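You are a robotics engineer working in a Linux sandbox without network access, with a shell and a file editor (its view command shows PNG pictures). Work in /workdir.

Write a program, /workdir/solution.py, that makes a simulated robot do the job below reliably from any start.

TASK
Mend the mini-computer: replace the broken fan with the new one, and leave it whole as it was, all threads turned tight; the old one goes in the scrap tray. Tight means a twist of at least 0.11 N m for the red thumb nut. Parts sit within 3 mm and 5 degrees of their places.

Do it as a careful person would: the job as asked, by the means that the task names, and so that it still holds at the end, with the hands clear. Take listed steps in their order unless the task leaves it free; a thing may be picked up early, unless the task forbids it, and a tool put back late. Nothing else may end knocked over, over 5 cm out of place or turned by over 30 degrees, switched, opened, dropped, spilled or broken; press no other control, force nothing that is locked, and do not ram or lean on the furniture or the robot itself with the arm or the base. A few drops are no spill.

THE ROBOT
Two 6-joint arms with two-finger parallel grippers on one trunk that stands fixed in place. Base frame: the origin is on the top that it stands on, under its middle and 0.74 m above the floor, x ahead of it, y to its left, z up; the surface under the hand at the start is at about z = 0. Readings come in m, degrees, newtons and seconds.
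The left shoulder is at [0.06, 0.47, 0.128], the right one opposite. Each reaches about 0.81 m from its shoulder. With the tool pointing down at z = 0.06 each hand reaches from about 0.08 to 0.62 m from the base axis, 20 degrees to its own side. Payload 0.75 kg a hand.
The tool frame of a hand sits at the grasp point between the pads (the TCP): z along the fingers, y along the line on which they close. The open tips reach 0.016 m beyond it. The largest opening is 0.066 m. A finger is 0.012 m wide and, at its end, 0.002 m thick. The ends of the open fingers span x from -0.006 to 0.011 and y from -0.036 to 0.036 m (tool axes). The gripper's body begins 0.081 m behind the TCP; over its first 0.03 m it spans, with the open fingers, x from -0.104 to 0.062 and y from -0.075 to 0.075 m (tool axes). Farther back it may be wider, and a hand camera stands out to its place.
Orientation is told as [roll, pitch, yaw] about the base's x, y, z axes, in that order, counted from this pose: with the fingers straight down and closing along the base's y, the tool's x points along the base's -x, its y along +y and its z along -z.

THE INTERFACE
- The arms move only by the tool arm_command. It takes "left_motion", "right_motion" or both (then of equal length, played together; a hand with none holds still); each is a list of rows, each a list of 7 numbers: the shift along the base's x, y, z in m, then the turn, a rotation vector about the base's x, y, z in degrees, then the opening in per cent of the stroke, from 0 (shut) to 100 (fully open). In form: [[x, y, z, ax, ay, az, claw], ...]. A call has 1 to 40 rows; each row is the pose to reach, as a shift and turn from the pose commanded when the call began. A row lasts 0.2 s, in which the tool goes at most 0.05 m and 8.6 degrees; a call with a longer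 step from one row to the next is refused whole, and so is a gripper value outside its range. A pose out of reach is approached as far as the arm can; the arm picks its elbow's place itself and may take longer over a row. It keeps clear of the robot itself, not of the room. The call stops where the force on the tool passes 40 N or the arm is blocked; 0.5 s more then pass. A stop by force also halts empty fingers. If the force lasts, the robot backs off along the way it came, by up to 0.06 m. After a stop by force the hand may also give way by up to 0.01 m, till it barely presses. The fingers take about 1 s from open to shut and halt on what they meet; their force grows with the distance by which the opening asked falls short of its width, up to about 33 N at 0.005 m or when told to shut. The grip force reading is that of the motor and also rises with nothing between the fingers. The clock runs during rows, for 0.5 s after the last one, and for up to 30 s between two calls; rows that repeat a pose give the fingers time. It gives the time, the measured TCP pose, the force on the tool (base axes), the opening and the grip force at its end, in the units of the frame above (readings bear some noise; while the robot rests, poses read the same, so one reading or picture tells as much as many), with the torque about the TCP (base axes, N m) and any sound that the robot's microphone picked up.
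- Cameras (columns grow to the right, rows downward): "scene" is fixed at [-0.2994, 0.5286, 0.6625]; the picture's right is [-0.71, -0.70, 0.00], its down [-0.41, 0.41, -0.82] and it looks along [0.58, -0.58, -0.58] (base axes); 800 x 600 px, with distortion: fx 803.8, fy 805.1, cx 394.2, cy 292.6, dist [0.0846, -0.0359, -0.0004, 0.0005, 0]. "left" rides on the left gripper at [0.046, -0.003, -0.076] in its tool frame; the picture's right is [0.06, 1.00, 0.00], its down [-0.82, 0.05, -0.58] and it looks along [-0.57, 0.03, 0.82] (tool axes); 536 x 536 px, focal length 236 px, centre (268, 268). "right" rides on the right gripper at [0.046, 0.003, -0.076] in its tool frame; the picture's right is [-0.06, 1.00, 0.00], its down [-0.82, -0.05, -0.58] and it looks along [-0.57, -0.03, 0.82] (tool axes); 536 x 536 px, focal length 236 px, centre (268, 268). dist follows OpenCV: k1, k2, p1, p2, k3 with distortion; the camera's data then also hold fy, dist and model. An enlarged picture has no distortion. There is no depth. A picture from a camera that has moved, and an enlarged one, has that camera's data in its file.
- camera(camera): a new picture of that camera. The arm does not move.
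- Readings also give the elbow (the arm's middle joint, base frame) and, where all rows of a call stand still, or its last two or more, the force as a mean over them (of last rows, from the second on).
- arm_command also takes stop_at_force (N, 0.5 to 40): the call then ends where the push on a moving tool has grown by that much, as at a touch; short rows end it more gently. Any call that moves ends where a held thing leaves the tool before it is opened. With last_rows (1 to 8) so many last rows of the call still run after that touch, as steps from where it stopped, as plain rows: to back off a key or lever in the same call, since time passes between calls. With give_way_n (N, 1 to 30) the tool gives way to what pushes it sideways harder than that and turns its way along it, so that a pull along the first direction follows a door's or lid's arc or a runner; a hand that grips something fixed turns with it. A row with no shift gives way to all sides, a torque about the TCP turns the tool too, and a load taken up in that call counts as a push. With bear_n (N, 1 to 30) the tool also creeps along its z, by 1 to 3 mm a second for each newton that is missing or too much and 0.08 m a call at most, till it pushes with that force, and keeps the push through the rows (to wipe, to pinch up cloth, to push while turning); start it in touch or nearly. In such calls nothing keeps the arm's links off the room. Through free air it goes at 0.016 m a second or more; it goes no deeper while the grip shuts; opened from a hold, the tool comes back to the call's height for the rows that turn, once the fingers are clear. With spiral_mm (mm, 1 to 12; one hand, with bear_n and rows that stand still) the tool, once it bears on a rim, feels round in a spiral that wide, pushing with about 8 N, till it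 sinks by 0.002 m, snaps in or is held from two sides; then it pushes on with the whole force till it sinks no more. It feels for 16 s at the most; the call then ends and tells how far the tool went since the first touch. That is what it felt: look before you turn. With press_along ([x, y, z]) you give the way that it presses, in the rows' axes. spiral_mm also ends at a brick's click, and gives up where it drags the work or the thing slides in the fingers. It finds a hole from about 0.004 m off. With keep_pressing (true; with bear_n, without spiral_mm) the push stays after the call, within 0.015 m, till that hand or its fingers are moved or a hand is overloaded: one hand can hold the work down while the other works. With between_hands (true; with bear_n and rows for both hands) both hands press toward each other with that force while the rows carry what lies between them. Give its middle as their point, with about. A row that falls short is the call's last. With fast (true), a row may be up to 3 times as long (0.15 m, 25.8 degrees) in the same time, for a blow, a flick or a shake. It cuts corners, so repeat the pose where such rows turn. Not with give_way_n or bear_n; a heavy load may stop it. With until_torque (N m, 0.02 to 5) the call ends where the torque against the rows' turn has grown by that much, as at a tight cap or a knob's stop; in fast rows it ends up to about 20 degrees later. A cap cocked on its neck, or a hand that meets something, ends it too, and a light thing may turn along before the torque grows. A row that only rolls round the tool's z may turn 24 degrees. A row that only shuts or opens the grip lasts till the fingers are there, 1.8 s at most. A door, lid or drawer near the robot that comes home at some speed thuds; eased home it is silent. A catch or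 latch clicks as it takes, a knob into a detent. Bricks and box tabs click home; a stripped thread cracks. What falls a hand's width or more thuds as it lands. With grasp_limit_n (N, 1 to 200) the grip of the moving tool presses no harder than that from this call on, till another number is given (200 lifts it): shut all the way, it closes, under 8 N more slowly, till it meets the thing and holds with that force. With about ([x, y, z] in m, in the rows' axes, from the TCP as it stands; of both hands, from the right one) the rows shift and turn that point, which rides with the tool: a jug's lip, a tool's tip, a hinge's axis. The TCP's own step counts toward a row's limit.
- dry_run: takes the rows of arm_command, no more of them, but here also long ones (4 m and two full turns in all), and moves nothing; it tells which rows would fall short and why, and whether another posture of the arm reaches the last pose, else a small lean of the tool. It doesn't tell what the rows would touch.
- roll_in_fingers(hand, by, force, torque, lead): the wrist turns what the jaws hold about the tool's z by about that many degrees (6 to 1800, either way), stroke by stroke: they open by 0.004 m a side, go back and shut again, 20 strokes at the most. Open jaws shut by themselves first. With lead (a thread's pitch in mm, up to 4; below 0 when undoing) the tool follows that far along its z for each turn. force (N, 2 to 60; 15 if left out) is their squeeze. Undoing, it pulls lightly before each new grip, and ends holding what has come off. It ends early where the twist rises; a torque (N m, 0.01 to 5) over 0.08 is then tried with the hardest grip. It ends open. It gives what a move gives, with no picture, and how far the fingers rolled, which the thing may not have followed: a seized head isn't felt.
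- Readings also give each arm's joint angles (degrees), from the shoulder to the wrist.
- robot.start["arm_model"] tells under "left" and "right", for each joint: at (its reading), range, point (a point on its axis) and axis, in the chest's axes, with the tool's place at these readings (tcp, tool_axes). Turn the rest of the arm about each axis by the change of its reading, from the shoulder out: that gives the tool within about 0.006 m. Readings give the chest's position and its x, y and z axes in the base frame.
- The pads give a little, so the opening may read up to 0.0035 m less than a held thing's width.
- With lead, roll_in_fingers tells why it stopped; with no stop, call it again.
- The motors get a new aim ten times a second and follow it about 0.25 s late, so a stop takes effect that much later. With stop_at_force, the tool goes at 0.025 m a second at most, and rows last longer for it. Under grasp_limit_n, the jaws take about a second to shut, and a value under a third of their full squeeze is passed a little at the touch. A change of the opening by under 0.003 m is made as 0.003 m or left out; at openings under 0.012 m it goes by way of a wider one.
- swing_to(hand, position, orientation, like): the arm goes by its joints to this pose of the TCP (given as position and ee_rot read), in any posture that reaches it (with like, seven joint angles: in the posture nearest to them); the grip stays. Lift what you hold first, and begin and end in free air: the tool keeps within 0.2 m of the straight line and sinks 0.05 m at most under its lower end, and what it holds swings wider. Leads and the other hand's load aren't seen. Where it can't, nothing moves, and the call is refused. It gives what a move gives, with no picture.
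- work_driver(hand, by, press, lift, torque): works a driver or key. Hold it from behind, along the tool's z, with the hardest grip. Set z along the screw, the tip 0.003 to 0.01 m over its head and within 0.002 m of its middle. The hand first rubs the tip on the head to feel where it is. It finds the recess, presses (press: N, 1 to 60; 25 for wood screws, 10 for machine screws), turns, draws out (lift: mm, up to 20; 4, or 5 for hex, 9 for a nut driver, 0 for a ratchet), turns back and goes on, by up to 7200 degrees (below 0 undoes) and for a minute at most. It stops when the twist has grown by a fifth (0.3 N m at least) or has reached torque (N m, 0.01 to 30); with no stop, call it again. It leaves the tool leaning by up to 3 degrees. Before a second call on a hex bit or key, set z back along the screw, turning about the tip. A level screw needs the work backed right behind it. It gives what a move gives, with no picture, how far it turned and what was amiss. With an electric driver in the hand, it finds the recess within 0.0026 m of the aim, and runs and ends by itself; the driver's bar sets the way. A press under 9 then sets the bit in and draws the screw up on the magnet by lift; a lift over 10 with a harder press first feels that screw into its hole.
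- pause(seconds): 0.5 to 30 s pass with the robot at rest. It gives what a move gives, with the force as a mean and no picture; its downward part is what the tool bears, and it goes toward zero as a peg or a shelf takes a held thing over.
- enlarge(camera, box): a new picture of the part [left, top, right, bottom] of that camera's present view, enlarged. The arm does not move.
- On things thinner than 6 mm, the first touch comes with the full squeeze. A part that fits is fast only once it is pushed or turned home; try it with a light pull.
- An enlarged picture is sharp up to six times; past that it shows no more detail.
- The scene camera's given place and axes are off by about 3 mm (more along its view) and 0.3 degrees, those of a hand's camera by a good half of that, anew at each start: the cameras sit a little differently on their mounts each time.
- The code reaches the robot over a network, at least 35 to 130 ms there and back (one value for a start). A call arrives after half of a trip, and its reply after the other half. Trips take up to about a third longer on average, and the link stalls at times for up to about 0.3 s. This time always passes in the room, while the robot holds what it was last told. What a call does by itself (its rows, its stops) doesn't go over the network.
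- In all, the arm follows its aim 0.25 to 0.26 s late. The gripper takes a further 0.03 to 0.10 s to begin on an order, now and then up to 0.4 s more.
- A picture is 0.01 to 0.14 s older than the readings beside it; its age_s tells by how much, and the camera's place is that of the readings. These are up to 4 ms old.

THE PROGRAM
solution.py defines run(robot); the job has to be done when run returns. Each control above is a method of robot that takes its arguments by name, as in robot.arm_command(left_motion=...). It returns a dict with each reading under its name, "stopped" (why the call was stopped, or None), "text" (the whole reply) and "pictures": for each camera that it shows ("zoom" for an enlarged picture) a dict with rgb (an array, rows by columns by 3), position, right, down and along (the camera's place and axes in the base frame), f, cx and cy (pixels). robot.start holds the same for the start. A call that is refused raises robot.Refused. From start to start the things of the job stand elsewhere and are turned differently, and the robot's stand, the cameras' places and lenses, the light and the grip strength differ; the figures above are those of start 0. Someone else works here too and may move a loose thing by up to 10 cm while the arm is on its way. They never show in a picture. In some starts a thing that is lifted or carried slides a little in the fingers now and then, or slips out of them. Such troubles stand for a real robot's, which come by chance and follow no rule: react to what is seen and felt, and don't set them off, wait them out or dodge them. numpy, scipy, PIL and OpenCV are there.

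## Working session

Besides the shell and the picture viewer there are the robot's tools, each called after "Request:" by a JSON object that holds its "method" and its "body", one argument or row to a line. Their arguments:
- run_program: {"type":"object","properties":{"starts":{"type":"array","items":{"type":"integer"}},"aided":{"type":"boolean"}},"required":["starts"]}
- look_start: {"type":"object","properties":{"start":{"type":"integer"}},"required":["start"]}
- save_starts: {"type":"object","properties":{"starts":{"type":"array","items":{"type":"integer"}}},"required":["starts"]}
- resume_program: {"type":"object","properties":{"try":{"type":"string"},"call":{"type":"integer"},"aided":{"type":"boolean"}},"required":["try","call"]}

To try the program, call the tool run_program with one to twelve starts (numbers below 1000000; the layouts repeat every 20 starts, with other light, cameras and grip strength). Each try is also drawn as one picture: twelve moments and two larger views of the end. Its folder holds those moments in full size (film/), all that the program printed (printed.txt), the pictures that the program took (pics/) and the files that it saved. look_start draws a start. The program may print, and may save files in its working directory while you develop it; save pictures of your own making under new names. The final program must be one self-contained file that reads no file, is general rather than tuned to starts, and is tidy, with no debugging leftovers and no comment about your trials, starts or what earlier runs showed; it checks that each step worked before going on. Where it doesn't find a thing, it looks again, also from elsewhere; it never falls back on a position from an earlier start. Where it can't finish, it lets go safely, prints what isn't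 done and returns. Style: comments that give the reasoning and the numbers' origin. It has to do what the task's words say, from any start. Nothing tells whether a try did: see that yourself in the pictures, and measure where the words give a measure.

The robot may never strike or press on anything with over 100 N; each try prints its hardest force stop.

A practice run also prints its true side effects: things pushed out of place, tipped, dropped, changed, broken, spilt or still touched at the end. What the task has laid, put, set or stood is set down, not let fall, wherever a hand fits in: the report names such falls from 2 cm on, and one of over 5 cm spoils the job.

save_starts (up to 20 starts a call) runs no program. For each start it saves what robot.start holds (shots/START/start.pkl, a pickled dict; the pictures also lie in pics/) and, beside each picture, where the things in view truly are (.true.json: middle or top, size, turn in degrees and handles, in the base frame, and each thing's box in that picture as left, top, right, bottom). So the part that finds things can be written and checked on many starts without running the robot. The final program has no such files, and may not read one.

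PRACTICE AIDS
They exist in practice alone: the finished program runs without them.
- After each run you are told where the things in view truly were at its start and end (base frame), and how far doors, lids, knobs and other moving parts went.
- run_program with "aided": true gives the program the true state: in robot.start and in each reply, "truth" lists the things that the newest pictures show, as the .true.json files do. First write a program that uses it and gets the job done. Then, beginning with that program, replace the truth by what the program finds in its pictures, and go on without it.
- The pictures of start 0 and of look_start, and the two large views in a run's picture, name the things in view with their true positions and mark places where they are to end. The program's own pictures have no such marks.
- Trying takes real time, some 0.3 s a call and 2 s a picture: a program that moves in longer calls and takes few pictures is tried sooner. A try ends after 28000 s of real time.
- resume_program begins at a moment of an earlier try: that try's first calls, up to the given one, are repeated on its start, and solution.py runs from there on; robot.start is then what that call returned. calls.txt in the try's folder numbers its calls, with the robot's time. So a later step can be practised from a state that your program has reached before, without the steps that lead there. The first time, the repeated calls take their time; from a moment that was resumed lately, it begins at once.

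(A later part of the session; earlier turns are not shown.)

View /workdir/w/m0.png

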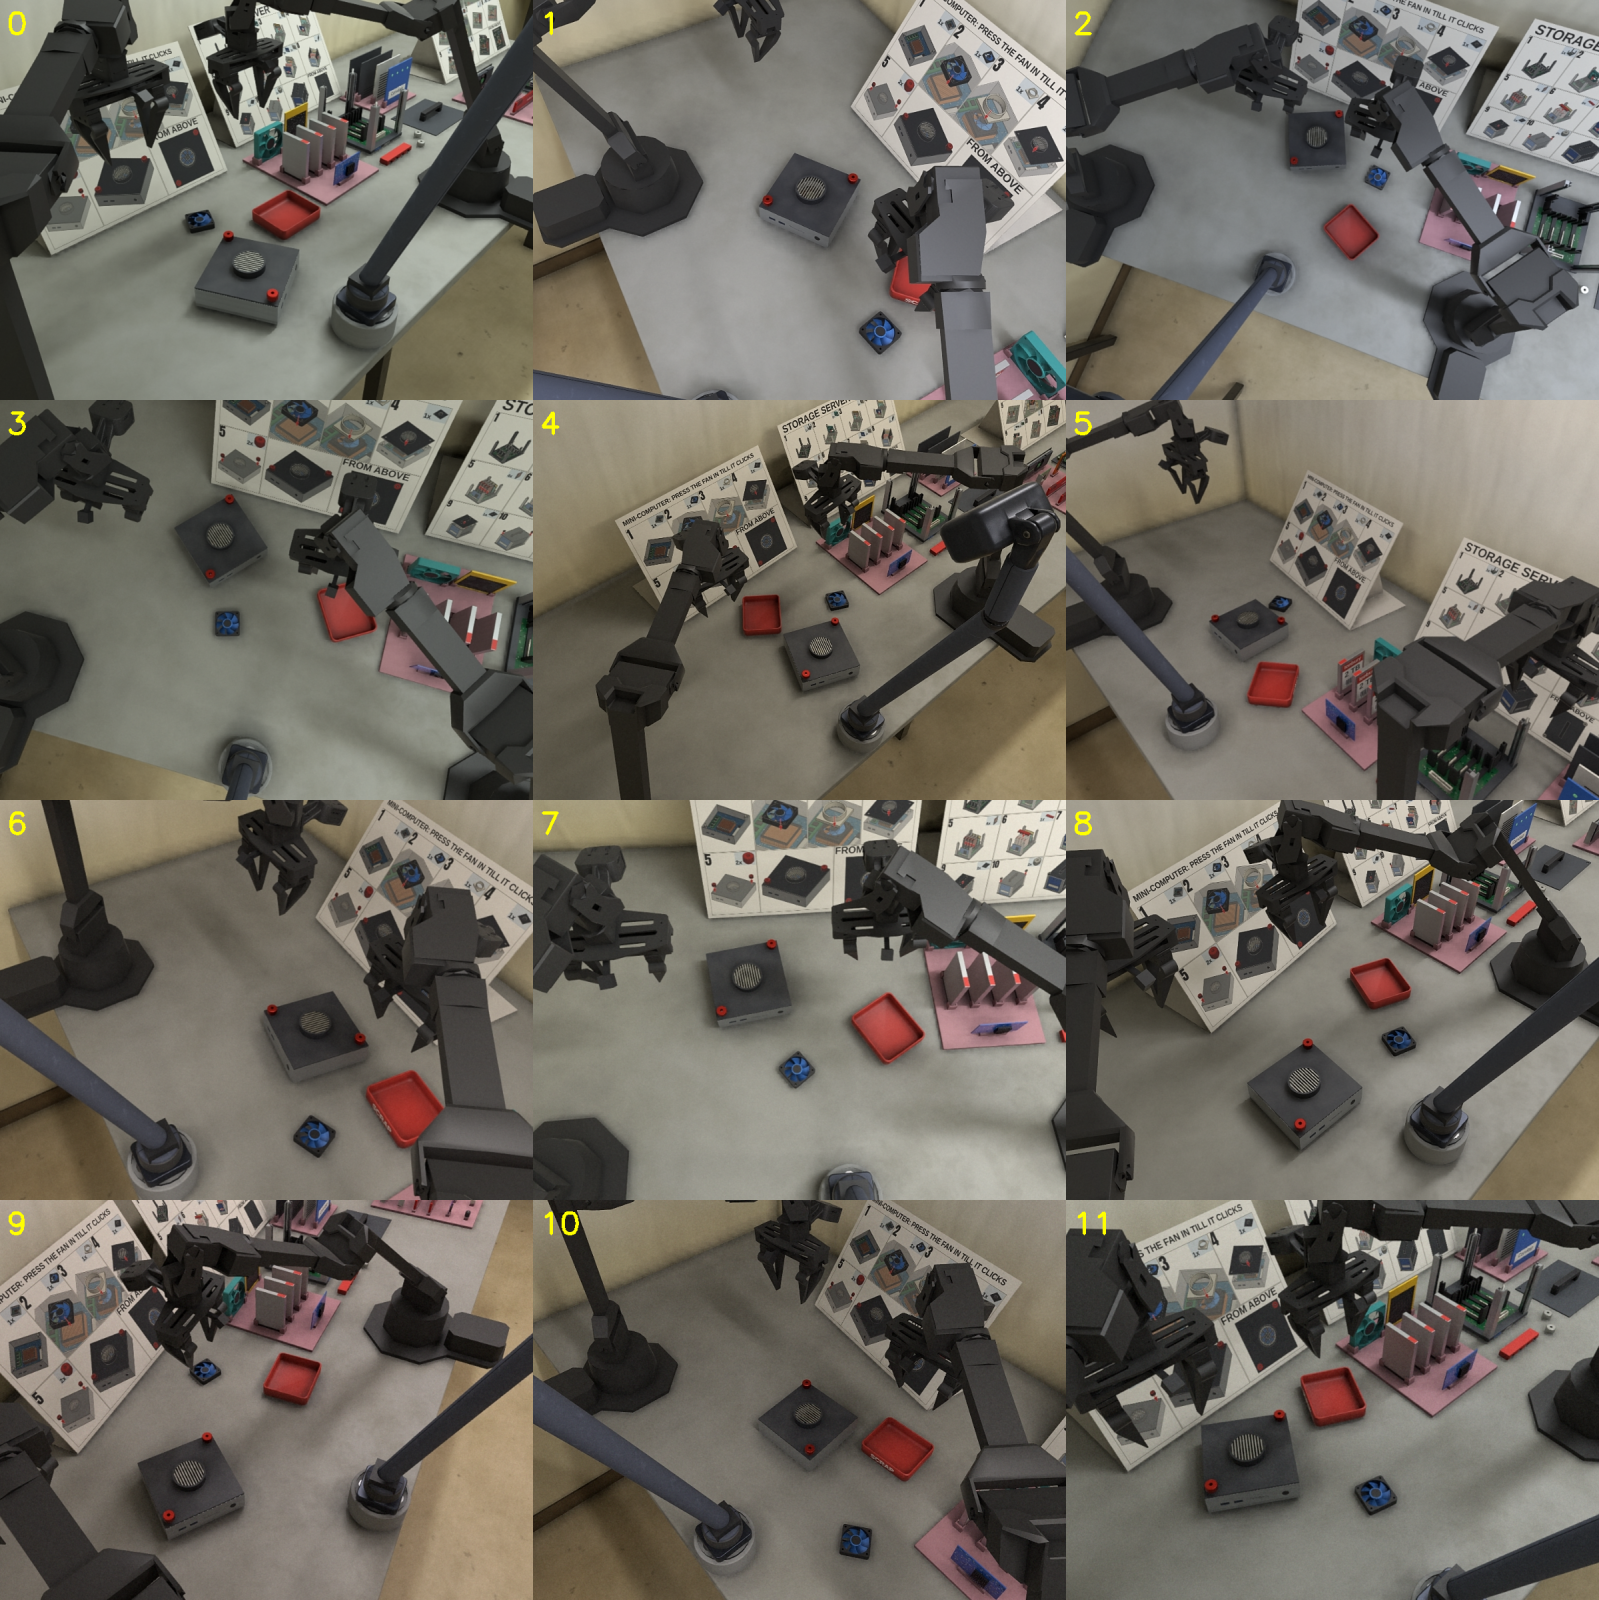

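View /workdir/w/m1.png

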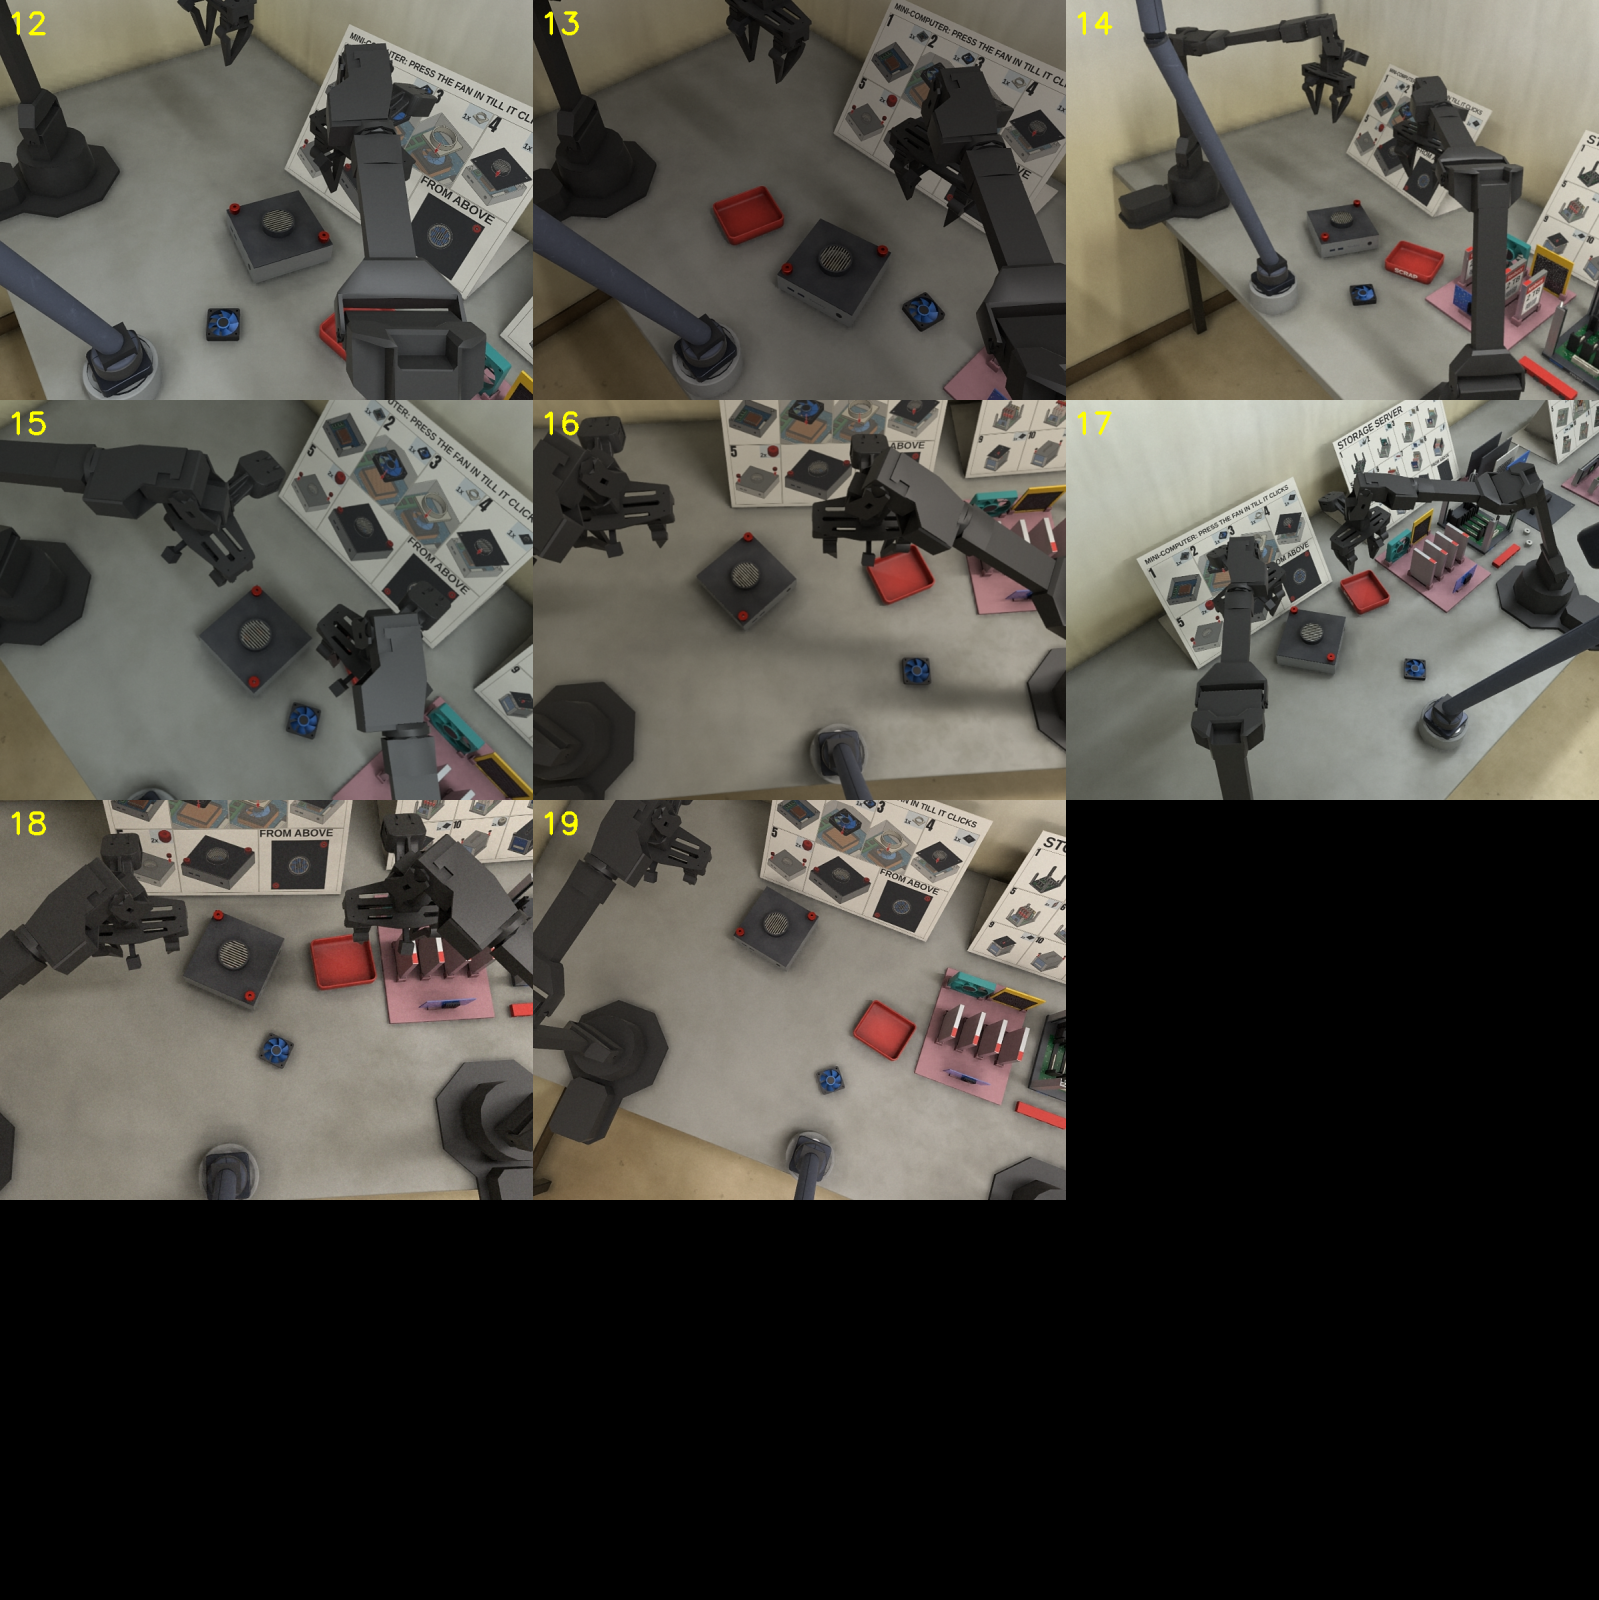

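```bash
cd /workdir; cat > solution.py <<'E'
import numpy as np, cv2
def run(robot):
    print([a for a in dir(robot) if not a.startswith('_')])
    def sv(n,r):
        p=r['pictures']['zoom']; print(n,p['rgb'].shape,{k:v for k,v in p.items() if k!='rgb'})
        cv2.imwrite(n+'.png',p['rgb'][:,:,::-1])
    r=robot.arm_command(right_motion=[[0,-0.02*i,0.005*i,0,0,0,100] for i in range(1,12)], left_motion=[[0,0.02*i,0.005*i,0,0,0,100] for i in range(1,12)])
    print(r['text'], list(r['pictures']), r.keys())
    r=robot.camera(camera='scene'); print(r['text'])
    sv('z1',robot.enlarge(camera='scene',box=[450,0,800,300]))
    sv('z2',robot.enlarge(camera='scene',box=[480,30,660,170]))
    sv('z3',robot.enlarge(camera='scene',box=[600,100,780,250]))
    sv('z4',robot.enlarge(camera='scene',box=[320,260,520,420]))
E
```

```text
(no output)
```

Request:
{"method": "run_program", "body": {
  "starts": [6]
}}

```text
start 6: the program ran to its end; ended at 3 s after 6 calls; force stops 0; side effects: none; picture: runs/002_start6/film.png
truly, at the start (base frame, m): mini-computer middle [0.33, 0.088, 0.027], turned -100.0 degrees; air duct middle [0.33, 0.088, 0.041], turned -100.0 degrees; computer lid middle [0.33, 0.088, 0.051], turned -100.0 degrees; new fan middle [0.222, -0.069, 0.006], turned 21.0 degrees; red thumb nut middle [0.283, 0.156, 0.052], turned -100.0 degrees; red thumb nut middle [0.376, 0.021, 0.052], turned -100.0 degrees; broken fan middle [0.33, 0.088, 0.03], turned -100.0 degrees; scrap tray top [0.377, -0.108, 0.004], turned -98.0 degrees; scrap tray middle [0.377, -0.108, 0.013], turned -98.0 degrees; hard drive middle [0.355, -0.234, 0.058], turned -90.0 degrees; hard drive middle [0.355, -0.278, 0.058], turned -90.0 degrees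; server fan middle [0.455, -0.253, 0.048], turned -90.0 degrees; hard drive middle [0.355, -0.322, 0.058], turned -90.0 degrees; controller card middle [0.261, -0.3, 0.037], turned -90.0 degrees; drive holder middle [0.368, -0.3, 0.012], turned -90.0 degrees; dust screen middle [0.455, -0.347, 0.056], turned -90.0 degrees
truly, at the end (base frame, m): mini-computer middle [0.33, 0.088, 0.027], turned -100.0 degrees; air duct middle [0.33, 0.088, 0.041], turned -100.0 degrees; computer lid middle [0.33, 0.088, 0.051], turned -100.0 degrees; new fan middle [0.222, -0.069, 0.006], turned 21.0 degrees; red thumb nut middle [0.283, 0.156, 0.052], turned -100.0 degrees; red thumb nut middle [0.376, 0.021, 0.052], turned -100.0 degrees; broken fan middle [0.33, 0.088, 0.03], turned -100.0 degrees; scrap tray top [0.377, -0.108, 0.004], turned -98.0 degrees; hard drive middle [0.355, -0.322, 0.058], turned -90.0 degrees; hard drive middle [0.355, -0.278, 0.058], turned -90.0 degrees; hard drive middle [0.355, -0.366, 0.058], turned -90.0 degrees; hard drive middle [0.355, -0.234, 0.058], turned -90.0 degrees; controller card middle [0.261, -0.3, 0.037], turned -90.0 degrees; dust screen middle [0.455, -0.347, 0.056], turned -90.0 degrees; server fan middle [0.455, -0.253, 0.048], turned -90.0 degrees; drive holder middle [0.368, -0.3, 0.012], turned -90.0 degrees
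['Refused', 'start']
time_s: 2.8
left_position: [0.3002, 0.41, 0.3311]
left_ee_rot: [0.1, 1.0, -0.1]
left_ft_force: [2.4, -0.6, -0.2]
left_torque: [-0.03, -0.14, 0.01]
left_grip_width: 0.0659
left_finger_force: 0.1
left_joint angles: [13.9, -17.3, 0.0, 88.1, 0.2, 110.2, 13.8]
left_elbow: [0.0289, 0.4779, 0.432]
right_position: [0.3443, -0.308, 0.273]
right_ee_rot: [-0.4, 1.0, 0.2]
right_ft_force: [4.3, 2.4, 2.3]
right_torque: [0.04, -0.1, 0.0]
right_grip_width: 0.0659
right_finger_force: 0.0
right_joint angles: [29.6, -4.9, 0.0, 87.1, 0.1, 98.9, 29.4]
right_elbow: [0.0891, -0.453, 0.432]
left joints allow a turn about the tool's z of: [180.0, -160.0]
right joints allow a turn about the tool's z of: [140.0, -200.0]
chest position: [0.0, -0.0001, 0.128]
chest axes: [[1.0, 0.0, 0.0], [0.0, 1.0, 0.0], [0.0, 0.0, 1.0]] [] dict_keys(['stopped', 'text', 'time_s', 'left_position', 'left_ee_rot', 'left_ft_force', 'left_torque', 'left_grip_width', 'left_finger_force', 'left_joint angles', 'left_elbow', 'right_position', 'right_ee_rot', 'right_ft_force', 'right_torque', 'right_grip_width', 'right_finger_force', 'right_joint angles', 'right_elbow', "left joints allow a turn about the tool's z of", "right joints allow a turn about the tool's z of", 'chest position', 'chest axes', 'pictures'])
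taken
z1 (602, 800, 3) {'position': array([-0.0642, -0.3932,  0.7685]), 'right': array([ 0.8586, -0.5126,  0.    ]), 'down': array([-0.3701, -0.6198, -0.692 ]), 'along': array([ 0.3547,  0.5941, -0.7219]), 'f': 1632.3, 'cx': -21.7, 'cy': 586.5, 'age_s': 0.125}
z2 (602, 800, 3) {'position': array([-0.0642, -0.3932,  0.7685]), 'right': array([ 0.8586, -0.5126,  0.    ]), 'down': array([-0.3701, -0.6198, -0.692 ]), 'along': array([ 0.3547,  0.5941, -0.7219]), 'f': 3490.6, 'cx': -355.5, 'cy': 1127.2, 'age_s': 0.115}
z3 (602, 800, 3) {'position': array([-0.0642, -0.3932,  0.7685]), 'right': array([ 0.8586, -0.5126,  0.    ]), 'down': array([-0.3701, -0.6198, -0.692 ]), 'along': array([ 0.3547,  0.5941, -0.7219]), 'f': 3254.8, 'cx': -779.7, 'cy': 770.5, 'age_s': 0.102}
z4 (602, 800, 3) {'position': array([-0.0642, -0.3932,  0.7685]), 'right': array([ 0.8586, -0.5126,  0.    ]), 'down': array([-0.3701, -0.6198, -0.692 ]), 'along': array([ 0.3547,  0.5941, -0.7219]), 'f': 3031.8, 'cx': 303.0, 'cy': 122.6, 'age_s': 0.113}
```

```bash
cd /workdir; ls -R runs/002_start6 | head -50; cat runs/002_start6/calls.txt
```

```text
runs/002_start6:
calls.txt
film
film.png
pics
printed.txt
solution.py
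z1.png
z2.png
z3.png
z4.png

runs/002_start6/film:
00_0s.png
01_0s.png
02_0s.png
03_3s.png
04_3s.png
05_3s.png
06_3s.png
07_3s.png
08_3s.png
09_3s.png
10_3s.png
11_3s.png

runs/002_start6/pics:
000_left.json
000_left.png
000_right.json
000_right.png
000_scene.json
000_scene.png
002_scene.json
002_scene.png
003_zoom.json
003_zoom.png
004_zoom.json
004_zoom.png
005_zoom.json
005_zoom.png
006_zoom.json
006_zoom.png
1 2.8 s arm_command
2 2.9 s camera
3 2.9 s enlarge
4 3.0 s enlarge
5 3.1 s enlarge
6 3.2 s enlarge
```

View /workdir/runs/002_start6/z1.png

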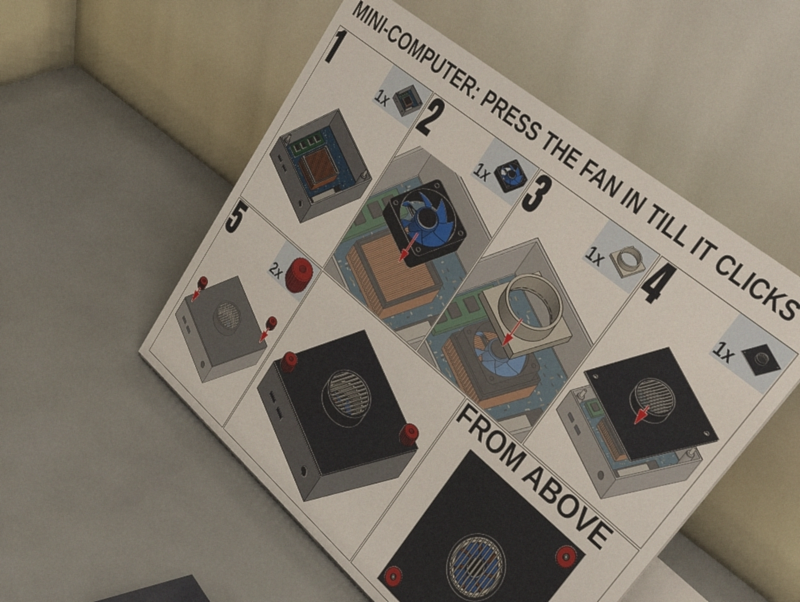

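View /workdir/runs/002_start6/z2.png

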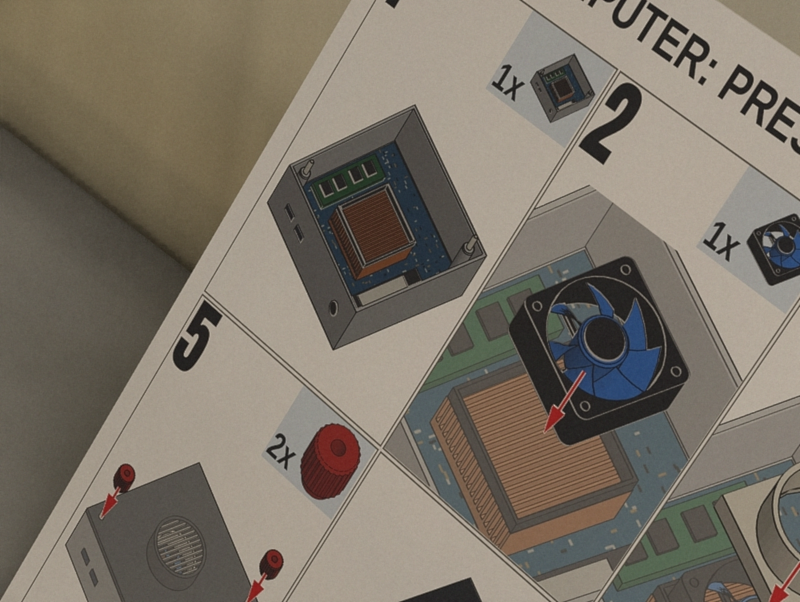

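View /workdir/runs/002_start6/z3.png

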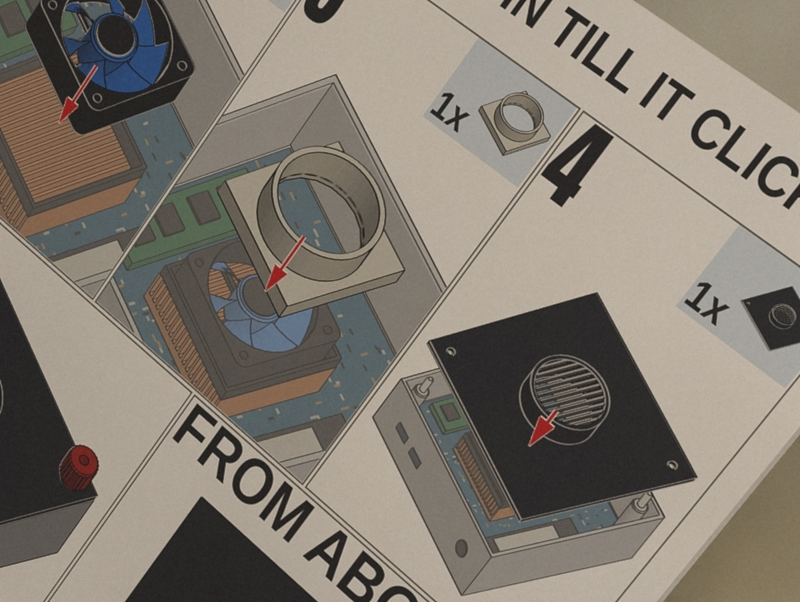

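View /workdir/runs/002_start6/z4.png

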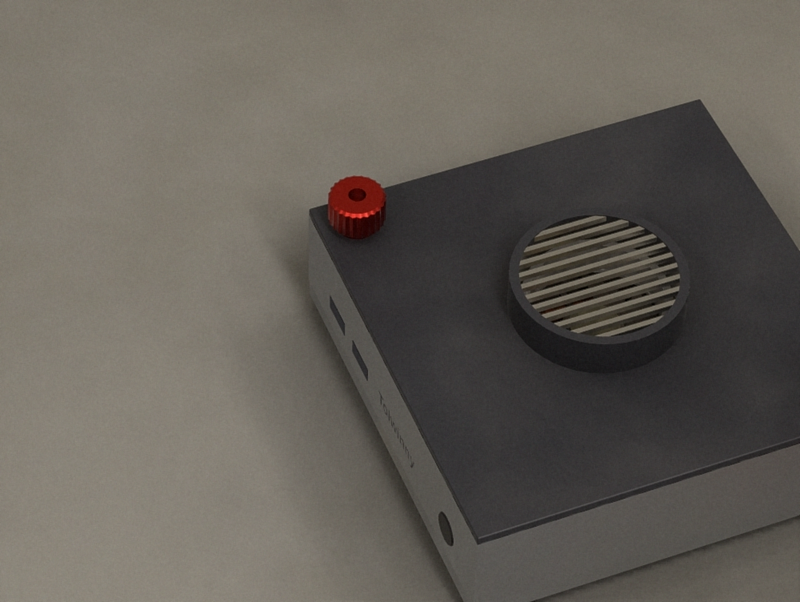

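```bash
cd /workdir; mkdir -p dev; cat > dev/base0.py <<'E'
import numpy as np, cv2, pickle, os, time
from scipy.spatial.transform import Rotation as Rot
R0=np.diag([-1.,1.,-1.])
def Rrpy(a): return Rot.from_euler('xyz',a,degrees=True).as_matrix()@R0
def rv(R): return Rot.from_matrix(R).as_rotvec(degrees=True)
np.set_printoptions(precision=4,suppress=True,linewidth=200)
class Bot:
    def __init__(s,robot):
        s.robot=robot; s.r=robot.start; s.log=[]
        s.claw={h:100 for h in('left','right')}
    def pose(s,h): return np.array(s.r[h+'_position']),Rrpy(s.r[h+'_ee_rot'])
    def call(s,name,**k):
        r=getattr(s.robot,name)(**k)
        if 'left_position' in r: s.r=r
        return r
    def shift(s,h,d,w=(0,0,0),step=0.04,hold=0,**k):
        d=np.array(d,float);w=np.array(w,float)
        n=int(max(1,np.ceil(np.linalg.norm(d)/step),np.ceil(np.linalg.norm(w)/8)))
        rows=[[*(d*i/n),*(w*i/n),s.claw[h]] for i in list(range(1,n+1))+[n]*hold]
        return s.call('arm_command',**{h+'_motion':[[float(x) for x in r] for r in rows]},**k)
    def goto(s,h,p,R,it=1,**k):
        for i in range(it):
            p0,Rc=s.pose(h)
            s.shift(h,np.array(p)-p0,rv(R@Rc.T),**k)
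        p0,Rc=s.pose(h)
        return (np.array(p)-p0)*1000,rv(R@Rc.T)
    def snap(s,cam,box=None,tag=''):
        r=s.robot.camera(camera=cam) if box is None else s.robot.enlarge(camera=cam,box=box)
        p=r['pictures'][cam if box is None else 'zoom']
        s.log.append(dict(tag=tag,cam=cam,box=box,pic=p,r={k:v for k,v in s.r.items() if k!='pictures'},truth=r.get('truth')))
        return p
    def dump(s): pickle.dump(s.log,open('log.pkl','wb'))
    def show(s,h,t=''):
        r=s.r; print(t,r['time_s'],r[h+'_position'],r[h+'_ee_rot'],'F',r[h+'_ft_force'],'T',r[h+'_torque'],'w',r[h+'_grip_width'],r[h+'_finger_force'],'q',r[h+'_joint angles'],r['stopped'])
E
cat dev/base0.py > solution.py; cat >> solution.py <<'E'
def run(robot):
    print(os.getcwd(), os.path.exists('/workdir/dev/base0.py'))
    print(robot.start.get('truth'))
    b=Bot(robot); h='left'
    c=np.array([0.187,0.07,0.12])
    for i in range(4):
        print(b.goto(h,c,Rrpy([0,0,0]))); b.show(h)
    t=time.time(); b.snap(h,tag='a'); print(time.time()-t)
    b.snap(h,[0,0,536,400],tag='a')
    b.snap(h,[168,100,368,300],tag='a')
    b.snap('scene',tag='a')
    for ax in range(3):
        for sg in (1,-1):
            p0=b.pose(h)[0]
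            for i in range(8):
                d=np.zeros(3); d[ax]=sg*0.001
                b.shift(h,d); print(ax,sg,i,(b.pose(h)[0]-p0)*1000,b.r[h+'_ee_rot'],b.r[h+'_ft_force'],b.r[h+'_joint angles'])
            b.snap(h,[0,0,536,400],tag=f's{ax}{sg}')
    for yaw in (-90,-45,45,90,0):
        print(b.goto(h,c,Rrpy([0,0,yaw]),it=2)); b.snap(h,[0,0,536,400],tag=f'y{yaw}')
    for d in ([0.05,0,0],[0,0.05,0],[0,0,0.05],[0,-0.05,0],[0,0,0.12],[0,0,-0.03],[0,0,0]):
        print(b.goto(h,c+d,Rrpy([0,0,0]),it=2)); b.snap(h,[0,0,536,400],tag=f'd{d}')
    b.dump()
E
```

```text
(no output)
```

Request:
{"method": "run_program", "body": {
  "starts": [0],
  "aided": true
}}

```text
start 0: the program ran to its end; ended at 78 s after 98 calls; force stops 0; side effects: none; picture: runs/003_start0/film.png
truly, at the start (base frame, m): mini-computer middle [0.187, 0.07, 0.027], turned -62.0 degrees; air duct middle [0.187, 0.07, 0.041], turned -62.0 degrees; computer lid middle [0.187, 0.07, 0.051], turned -62.0 degrees; new fan middle [0.384, 0.017, 0.006], turned 65.0 degrees; red thumb nut middle [0.109, 0.094, 0.052], turned -62.0 degrees; red thumb nut middle [0.265, 0.045, 0.052], turned -62.0 degrees; broken fan middle [0.187, 0.07, 0.03], turned -62.0 degrees; scrap tray top [0.27, -0.114, 0.004], turned 88.0 degrees; hard drive middle [0.355, -0.234, 0.058], turned -90.0 degrees; scrap tray middle [0.27, -0.114, 0.013], turned 88.0 degrees; hard drive middle [0.355, -0.278, 0.058], turned -90.0 degrees; server fan middle [0.455, -0.253, 0.048], turned -90.0 degrees; hard drive middle [0.355, -0.322, 0.058], turned -90.0 degrees; controller card middle [0.261, -0.3, 0.037], turned -90.0 degrees; repair leaflet middle [0.59, 0.056, 0.133], turned -92.0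 degrees; drive holder middle [0.367, -0.3, 0.012], turned -90.0 degrees
truly, at the end (base frame, m): mini-computer middle [0.187, 0.07, 0.027], turned -62.0 degrees; air duct middle [0.187, 0.07, 0.041], turned -62.0 degrees; computer lid middle [0.187, 0.07, 0.051], turned -62.0 degrees; new fan middle [0.384, 0.017, 0.006], turned 65.0 degrees; red thumb nut middle [0.109, 0.094, 0.052], turned -62.0 degrees; red thumb nut middle [0.265, 0.045, 0.052], turned -62.0 degrees; broken fan middle [0.187, 0.07, 0.03], turned -62.0 degrees; scrap tray top [0.27, -0.114, 0.004], turned 88.0 degrees; scrap tray middle [0.27, -0.114, 0.013], turned 88.0 degrees; hard drive middle [0.355, -0.234, 0.058], turned -90.0 degrees; hard drive middle [0.355, -0.278, 0.058], turned -90.0 degrees; server fan middle [0.455, -0.253, 0.048], turned -90.0 degrees; hard drive middle [0.355, -0.322, 0.058], turned -90.0 degrees; controller card middle [0.261, -0.3, 0.037], turned -90.0 degrees; repair leaflet middle [0.59, 0.056, 0.133], turned -92.0 degrees; drive holder middle [0.367, -0.3, 0.012], turned -90.0 degrees
] [0.6, 0.3, 0.2] [-1.0, 5.8, -1.3] [72.0, 14.0, 0.0, 93.2, 0.1, 73.5, 72.1]
1 -1 7 [ 0.5 -5.   7.1] [0.6, 0.3, 0.2] [-1.2, 4.3, -0.6] [72.0, 14.0, 0.0, 93.2, 0.1, 73.5, 72.1]
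2 1 0 [ 0.2 -0.3  1.2] [0.6, 0.3, 0.2] [0.0, 4.9, -0.6] [72.0, 14.0, 0.0, 92.9, 0.1, 73.7, 72.1]
2 1 1 [ 0.5 -0.9  2.4] [0.6, 0.3, 0.2] [-1.6, 5.6, -1.5] [72.0, 14.1, 0.0, 92.7, 0.1, 73.9, 72.1]
2 1 2 [ 0.5 -1.   2.6] [0.6, 0.3, 0.2] [-1.2, 2.9, -0.8] [72.0, 14.1, 0.0, 92.6, 0.1, 73.9, 72.1]
2 1 3 [ 0.4 -0.6  2.6] [0.7, 0.3, 0.2] [-0.9, 4.0, -1.7] [72.0, 14.1, 0.0, 92.6, 0.1, 74.1, 72.1]
2 1 4 [ 0.3 -0.8  3.3] [0.8, 0.3, 0.2] [-1.5, 5.2, -2.0] [72.0, 14.1, 0.0, 92.4, 0.1, 74.4, 72.1]
2 1 5 [ 0.3 -0.8  3.8] [0.8, 0.3, 0.2] [-1.5, 3.9, -1.3] [72.0, 14.1, 0.0, 92.3, 0.1, 74.5, 72.1]
2 1 6 [ 0.3 -1.1  5.5] [0.8, 0.3, 0.2] [-0.9, 4.7, -1.3] [72.0, 14.1, 0.0, 92.0, 0.1, 74.8, 72.1]
2 1 7 [ 0.3 -1.1  5.6] [0.8, 0.3, 0.2] [-0.7, 2.8, -0.7] [72.0, 14.1, 0.0, 92.0, 0.1, 74.8, 72.1]
2 -1 0 [ 0.  -0.1  0.1] [0.8, 0.3, 0.2] [0.5, 2.0, -0.3] [72.0, 14.1, 0.0, 92.0, 0.1, 74.9, 72.1]
2 -1 1 [ 0.  -0.1  0.1] [0.8, 0.3, 0.2] [0.1, 1.5, -0.8] [72.0, 14.1, 0.0, 92.0, 0.1, 74.9, 72.1]
2 -1 2 [ 0.  -0.3  0.1] [0.8, 0.3, 0.2] [0.4, 0.2, 0.7] [72.0, 14.1, 0.0, 91.9, 0.1, 74.8, 72.1]
2 -1 3 [ 0.3 -0.7 -0.2] [0.7, 0.3, 0.2] [0.5, 0.3, 1.1] [72.0, 14.1, 0.0, 92.0, 0.1, 74.7, 72.1]
2 -1 4 [ 0.3 -0.7 -0.3] [0.7, 0.3, 0.2] [0.4, -0.5, 2.1] [72.0, 14.1, 0.0, 92.0, 0.1, 74.6, 72.1]
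2 -1 5 [ 0.4 -1.6 -0.6] [0.4, 0.2, 0.2] [0.4, -0.6, 1.9] [72.1, 14.1, 0.0, 92.0, 0.1, 74.3, 72.2]
2 -1 6 [ 0.4 -1.8 -1. ] [0.3, 0.2, 0.2] [0.3, -1.3, 3.2] [72.1, 14.1, 0.0, 92.1, 0.1, 74.2, 72.2]
2 -1 7 [ 0.7 -1.8 -2. ] [0.3, 0.2, 0.2] [0.4, -0.8, 2.3] [72.1, 14.2, 0.0, 92.2, 0.1, 73.9, 72.2]
(array([-0.2, -0.1,  1.8]), array([-0.4004, -0.4996,  0.0983]))
(array([ 1.9, -0.1,  1.7]), array([-0.7073,  0.1402, -0.1979]))
(array([0.3, 2.4, 0.1]), array([-0.0002,  0.1414, -0.1999]))
(array([ 0.7, -0.2,  1.7]), array([-0.6   ,  0.0005,  0.1   ]))
(array([-1.6,  0.7,  0.7]), array([ 0.0003, -0.2   , -0.2   ]))
(array([ 0.7,  1.2, -0.1]), array([0.1003, 0.0997, 0.3001]))
(array([-0.5, -1. ,  0.9]), array([ 0.0002, -0.1   , -0.2   ]))
(array([ 0.2,  1.1, -0.8]), array([ 0.2997,  0.2005, -0.1995]))
(array([1.2, 1.6, 0.6]), array([-0.3   ,  0.0008,  0.3   ]))
(array([-0.9, -0.4, -0.9]), array([-0.0998, -0.1002, -0.1999]))
(array([ 0.2, -2.7,  2.9]), array([-0.2   , -0.1   ,  0.0002]))
(array([-0.1,  0.7, -1.2]), array([-0.2   ,  0.0002,  0.1   ]))
```

```bash
cd /workdir; cut -c1-260 runs/003_start0/printed.txt | head -50; ls runs/003_start0/pics | grep png
```

```text
/workdir/runs/003_start0 True
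[{'name': 'mini-computer', 'centre': [0.187, 0.07, 0.027], 'size': [0.14, 0.14, 0.053], 'yaw': -62.0, 'tilt': 0, 'foot_top_z': [0.0, 0.053]}, {'name': 'air duct', 'centre': [0.187, 0.07, 0.041], 'size': [0.055, 0.055, 0.017], 'yaw': -62.0, 'tilt': 0, 'foot_top
(array([ 0.9,  1. , -3.8]), array([0.2003, 0.2998, 0.1005]))
 2.0 [0.1861, 0.069, 0.1238] [-0.2, -0.3, -0.1] F [-0.8, 1.4, 1.0] T [0.03, 0.04, 0.01] w 0.066 0.1 q [72.6, 14.0, 0.0, 91.6, -0.2, 74.1, 72.6] None
(array([ 1. ,  0.2, -0.8]), array([ 0.1997,  0.4002, -0.0993]))
 2.9 [0.186, 0.0698, 0.1208] [-0.2, -0.4, 0.1] F [0.5, -1.0, 2.4] T [0.13, 0.06, 0.0] w 0.066 0.1 q [72.7, 14.1, 0.0, 92.2, -0.3, 73.5, 72.8] None
(array([-0.3, -0.6,  0.9]), array([0.1, 0. , 0. ]))
 3.7 [0.1873, 0.0706, 0.1191] [-0.1, 0.0, 0.0] F [0.9, -0.9, 1.8] T [0.03, -0.04, -0.01] w 0.066 0.0 q [72.3, 14.3, 0.0, 92.3, 0.1, 73.5, 72.2] None
(array([-0.3, -0.7,  1.1]), array([0., 0., 0.]))
 4.5 [0.1873, 0.0707, 0.1189] [0.0, 0.0, 0.0] F [-0.5, 1.2, -0.3] T [-0.1, -0.08, -0.01] w 0.066 0.1 q [72.3, 14.3, 0.0, 92.3, 0.1, 73.5, 72.2] None
0.7293233871459961
0 1 0 [ 1.   0.4 -0.1] [0.0, 0.0, 0.0] [-0.8, 0.9, -0.1] [72.2, 14.3, 0.0, 92.3, 0.1, 73.5, 72.1]
0 1 1 [ 2.3  0.6 -0.1] [0.0, 0.0, 0.1] [-0.5, 2.0, 0.1] [72.0, 14.3, 0.0, 92.3, 0.1, 73.5, 72.0]
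0 1 2 [ 3.2  0.9 -0.1] [0.0, 0.0, 0.1] [-0.4, 2.0, 0.5] [71.8, 14.3, 0.0, 92.3, 0.1, 73.5, 71.8]
0 1 3 [ 3.8  1.2 -0.4] [0.1, 0.1, 0.1] [-0.5, 0.6, 0.6] [71.7, 14.3, 0.0, 92.3, 0.1, 73.5, 71.7]
0 1 4 [ 4.2  1.4 -1.3] [0.1, 0.1, 0.0] [-0.9, 3.0, -0.4] [71.6, 14.4, 0.0, 92.3, 0.1, 73.5, 71.6]
0 1 5 [ 5.5  1.9 -1.5] [0.2, 0.1, 0.0] [-0.8, 3.5, -0.8] [71.5, 14.5, 0.0, 92.3, 0.1, 73.5, 71.5]
0 1 6 [ 7.1  2.4 -1.6] [0.2, 0.1, 0.0] [-0.1, 1.4, 0.1] [71.3, 14.5, 0.0, 92.3, 0.1, 73.5, 71.3]
0 1 7 [ 7.5  2.5 -1.6] [0.2, 0.1, 0.0] [-1.2, 2.2, -0.4] [71.2, 14.5, 0.0, 92.3, 0.1, 73.5, 71.2]
0 -1 0 [0. 0. 0.] [0.2, 0.1, 0.0] [-1.1, 2.8, 0.2] [71.2, 14.5, 0.0, 92.3, 0.1, 73.5, 71.2]
0 -1 1 [ 0.  -0.1 -0.1] [0.2, 0.1, 0.0] [-1.3, 2.3, -0.3] [71.2, 14.5, 0.0, 92.3, 0.1, 73.5, 71.2]
0 -1 2 [ 0.  -0.1 -0.1] [0.2, 0.1, 0.1] [0.6, 0.5, 1.6] [71.2, 14.5, 0.0, 92.3, 0.1, 73.5, 71.2]
0 -1 3 [-0.9 -0.3 -0.2] [0.2, 0.1, 0.1] [0.1, -1.1, 0.2] [71.4, 14.5, 0.0, 92.3, 0.1, 73.5, 71.4]
0 -1 4 [-1.8  0.3 -0.9] [0.4, 0.2, 0.2] [1.2, -3.5, 2.1] [71.4, 14.5, 0.0, 92.4, 0.1, 73.5, 71.5]
0 -1 5 [-2.8  0.3 -1.1] [0.5, 0.2, 0.1] [-0.6, -1.3, 1.3] [71.6, 14.5, 0.0, 92.5, 0.1, 73.5, 71.6]
0 -1 6 [-3.9 -0.2 -1.3] [0.5, 0.2, 0.1] [0.0, -2.4, 1.7] [71.7, 14.5, 0.0, 92.5, 0.1, 73.5, 71.8]
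0 -1 7 [-4.8 -0.4 -1.5] [0.5, 0.2, 0.1] [1.0, -2.2, 1.3] [71.9, 14.5, 0.0, 92.5, 0.1, 73.5, 71.9]
1 1 0 [-0.5  0.6 -0.9] [0.6, 0.3, 0.2] [1.2, -3.6, 1.1] [71.9, 14.5, 0.0, 92.7, 0.1, 73.5, 71.9]
1 1 1 [-0.7  1.8 -1.9] [0.8, 0.3, 0.2] [1.5, -3.5, 1.0] [71.9, 14.5, 0.0, 92.9, 0.1, 73.4, 71.9]
1 1 2 [-1.4  2.9 -3.5] [1.0, 0.4, 0.2] [1.3, -4.1, 0.3] [71.9, 14.5, 0.0, 93.3, 0.1, 73.3, 71.9]
1 1 3 [-1.7  4.2 -4.9] [1.2, 0.5, 0.2] [1.8, -5.7, -0.2] [71.9, 14.5, 0.0, 93.6, 0.1, 73.3, 71.9]
1 1 4 [-1.9  4.8 -5.5] [1.3, 0.5, 0.2] [1.7, -6.3, 0.2] [71.9, 14.5, 0.0, 93.7, 0.1, 73.2, 71.9]
1 1 5 [-2.1  5.2 -6.1] [1.4, 0.5, 0.2] [2.6, -7.1, 0.4] [71.9, 14.4, 0.0, 93.9, 0.1, 73.2, 71.9]
1 1 6 [-2.3  6.5 -6.3] [1.4, 0.5, 0.1] [3.1, -7.0, -0.1] [71.9, 14.3, 0.0, 94.2, 0.1, 73.0, 71.9]
1 1 7 [-2.9  7.5 -6.7] [1.4, 0.5, 0.1] [2.6, -6.9, -1.4] [71.9, 14.1, 0.0, 94.5, 0.1, 72.9, 71.9]
1 -1 0 [0.  0.1 0.1] [1.4, 0.5, 0.1] [2.4, -6.4, -1.1] [71.9, 14.1, 0.0, 94.5, 0.1, 72.9, 71.9]
1 -1 1 [0.  0.2 0.2] [1.4, 0.5, 0.1] [1.1, -3.8, -0.8] [71.9, 14.0, 0.0, 94.6, 0.1, 72.9, 71.9]
1 -1 2 [0.  0.1 0.3] [1.3, 0.5, 0.1] [-0.2, 2.2, -2.3] [71.9, 14.0, 0.0, 94.5, 0.1, 72.9, 71.9]
1 -1 3 [ 0.3 -0.6  1.2] [1.2, 0.5, 0.1] [-1.3, 1.2, -2.5] [71.9, 14.0, 0.0, 94.4, 0.1, 72.9, 71.9]
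1 -1 4 [ 0.7 -1.9  2.7] [0.9, 0.4, 0.1] [-0.3, 2.8, -2.9] [71.9, 14.0, 0.0, 94.1, 0.1, 72.9, 71.9]
1 -1 5 [ 1.4 -3.3  6.2] [0.8, 0.3, 0.2] [-0.8, 3.9, -1.0] [71.9, 14.0, 0.0, 93.4, 0.1, 73.4, 72.0]
1 -1 6 [ 0.6 -4.8  7.1] [0.6, 0.3, 0.2] [-1.0, 5.8, -1.3] [72.0, 14.0, 0.0, 93.2, 0.1, 73.5, 72.1]
1 -1 7 [ 0.5 -5.   7.1] [0.6, 0.3, 0.2] [-1.2, 4.3, -0.6] [72.0, 14.0, 0.0, 93.2, 0.1, 73.5, 72.1]
2 1 0 [ 0.2 -0.3  1.2] [0.6, 0.3, 0.2] [0.0, 4.9, -0.6] [72.0, 14.0, 0.0, 92.9, 0.1, 73.7, 72.1]
2 1 1 [ 0.5 -0.9  2.4] [0.6, 0.3, 0.2] [-1.6, 5.6, -1.5] [72.0, 14.1, 0.0, 92.7, 0.1, 73.9, 72.1]
2 1 2 [ 0.5 -1.   2.6] [0.6, 0.3, 0.2] [-1.2, 2.9, -0.8] [72.0, 14.1, 0.0, 92.6, 0.1, 73.9, 72.1]
2 1 3 [ 0.4 -0.6  2.6] [0.7, 0.3, 0.2] [-0.9, 4.0, -1.7] [72.0, 14.1, 0.0, 92.6, 0.1, 74.1, 72.1]
2 1 4 [ 0.3 -0.8  3.3] [0.8, 0.3, 0.2] [-1.5, 5.2, -2.0] [72.0, 14.1, 0.0, 92.4, 0.1, 74.4, 72.1]
2 1 5 [ 0.3 -0.8  3.8] [0.8, 0.3, 0.2] [-1.5, 3.9, -1.3] [72.0, 14.1, 0.0, 92.3, 0.1, 74.5, 72.1]
2 1 6 [ 0.3 -1.1  5.5] [0.8, 0.3, 0.2] [-0.9, 4.7, -1.3] [72.0, 14.1, 0.0, 92.0, 0.1, 74.8, 72.1]
000_left.png
000_right.png
000_scene.png
005_left.png
006_zoom.png
007_zoom.png
008_scene.png
018_zoom.png
028_zoom.png
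038_zoom.png
049_zoom.png
059_zoom.png
069_zoom.png
073_zoom.png
076_zoom.png
080_zoom.png
083_zoom.png
087_zoom.png
090_zoom.png
093_zoom.png
097_zoom.png
100_zoom.png
104_zoom.png
107_zoom.png
110_zoom.png
```

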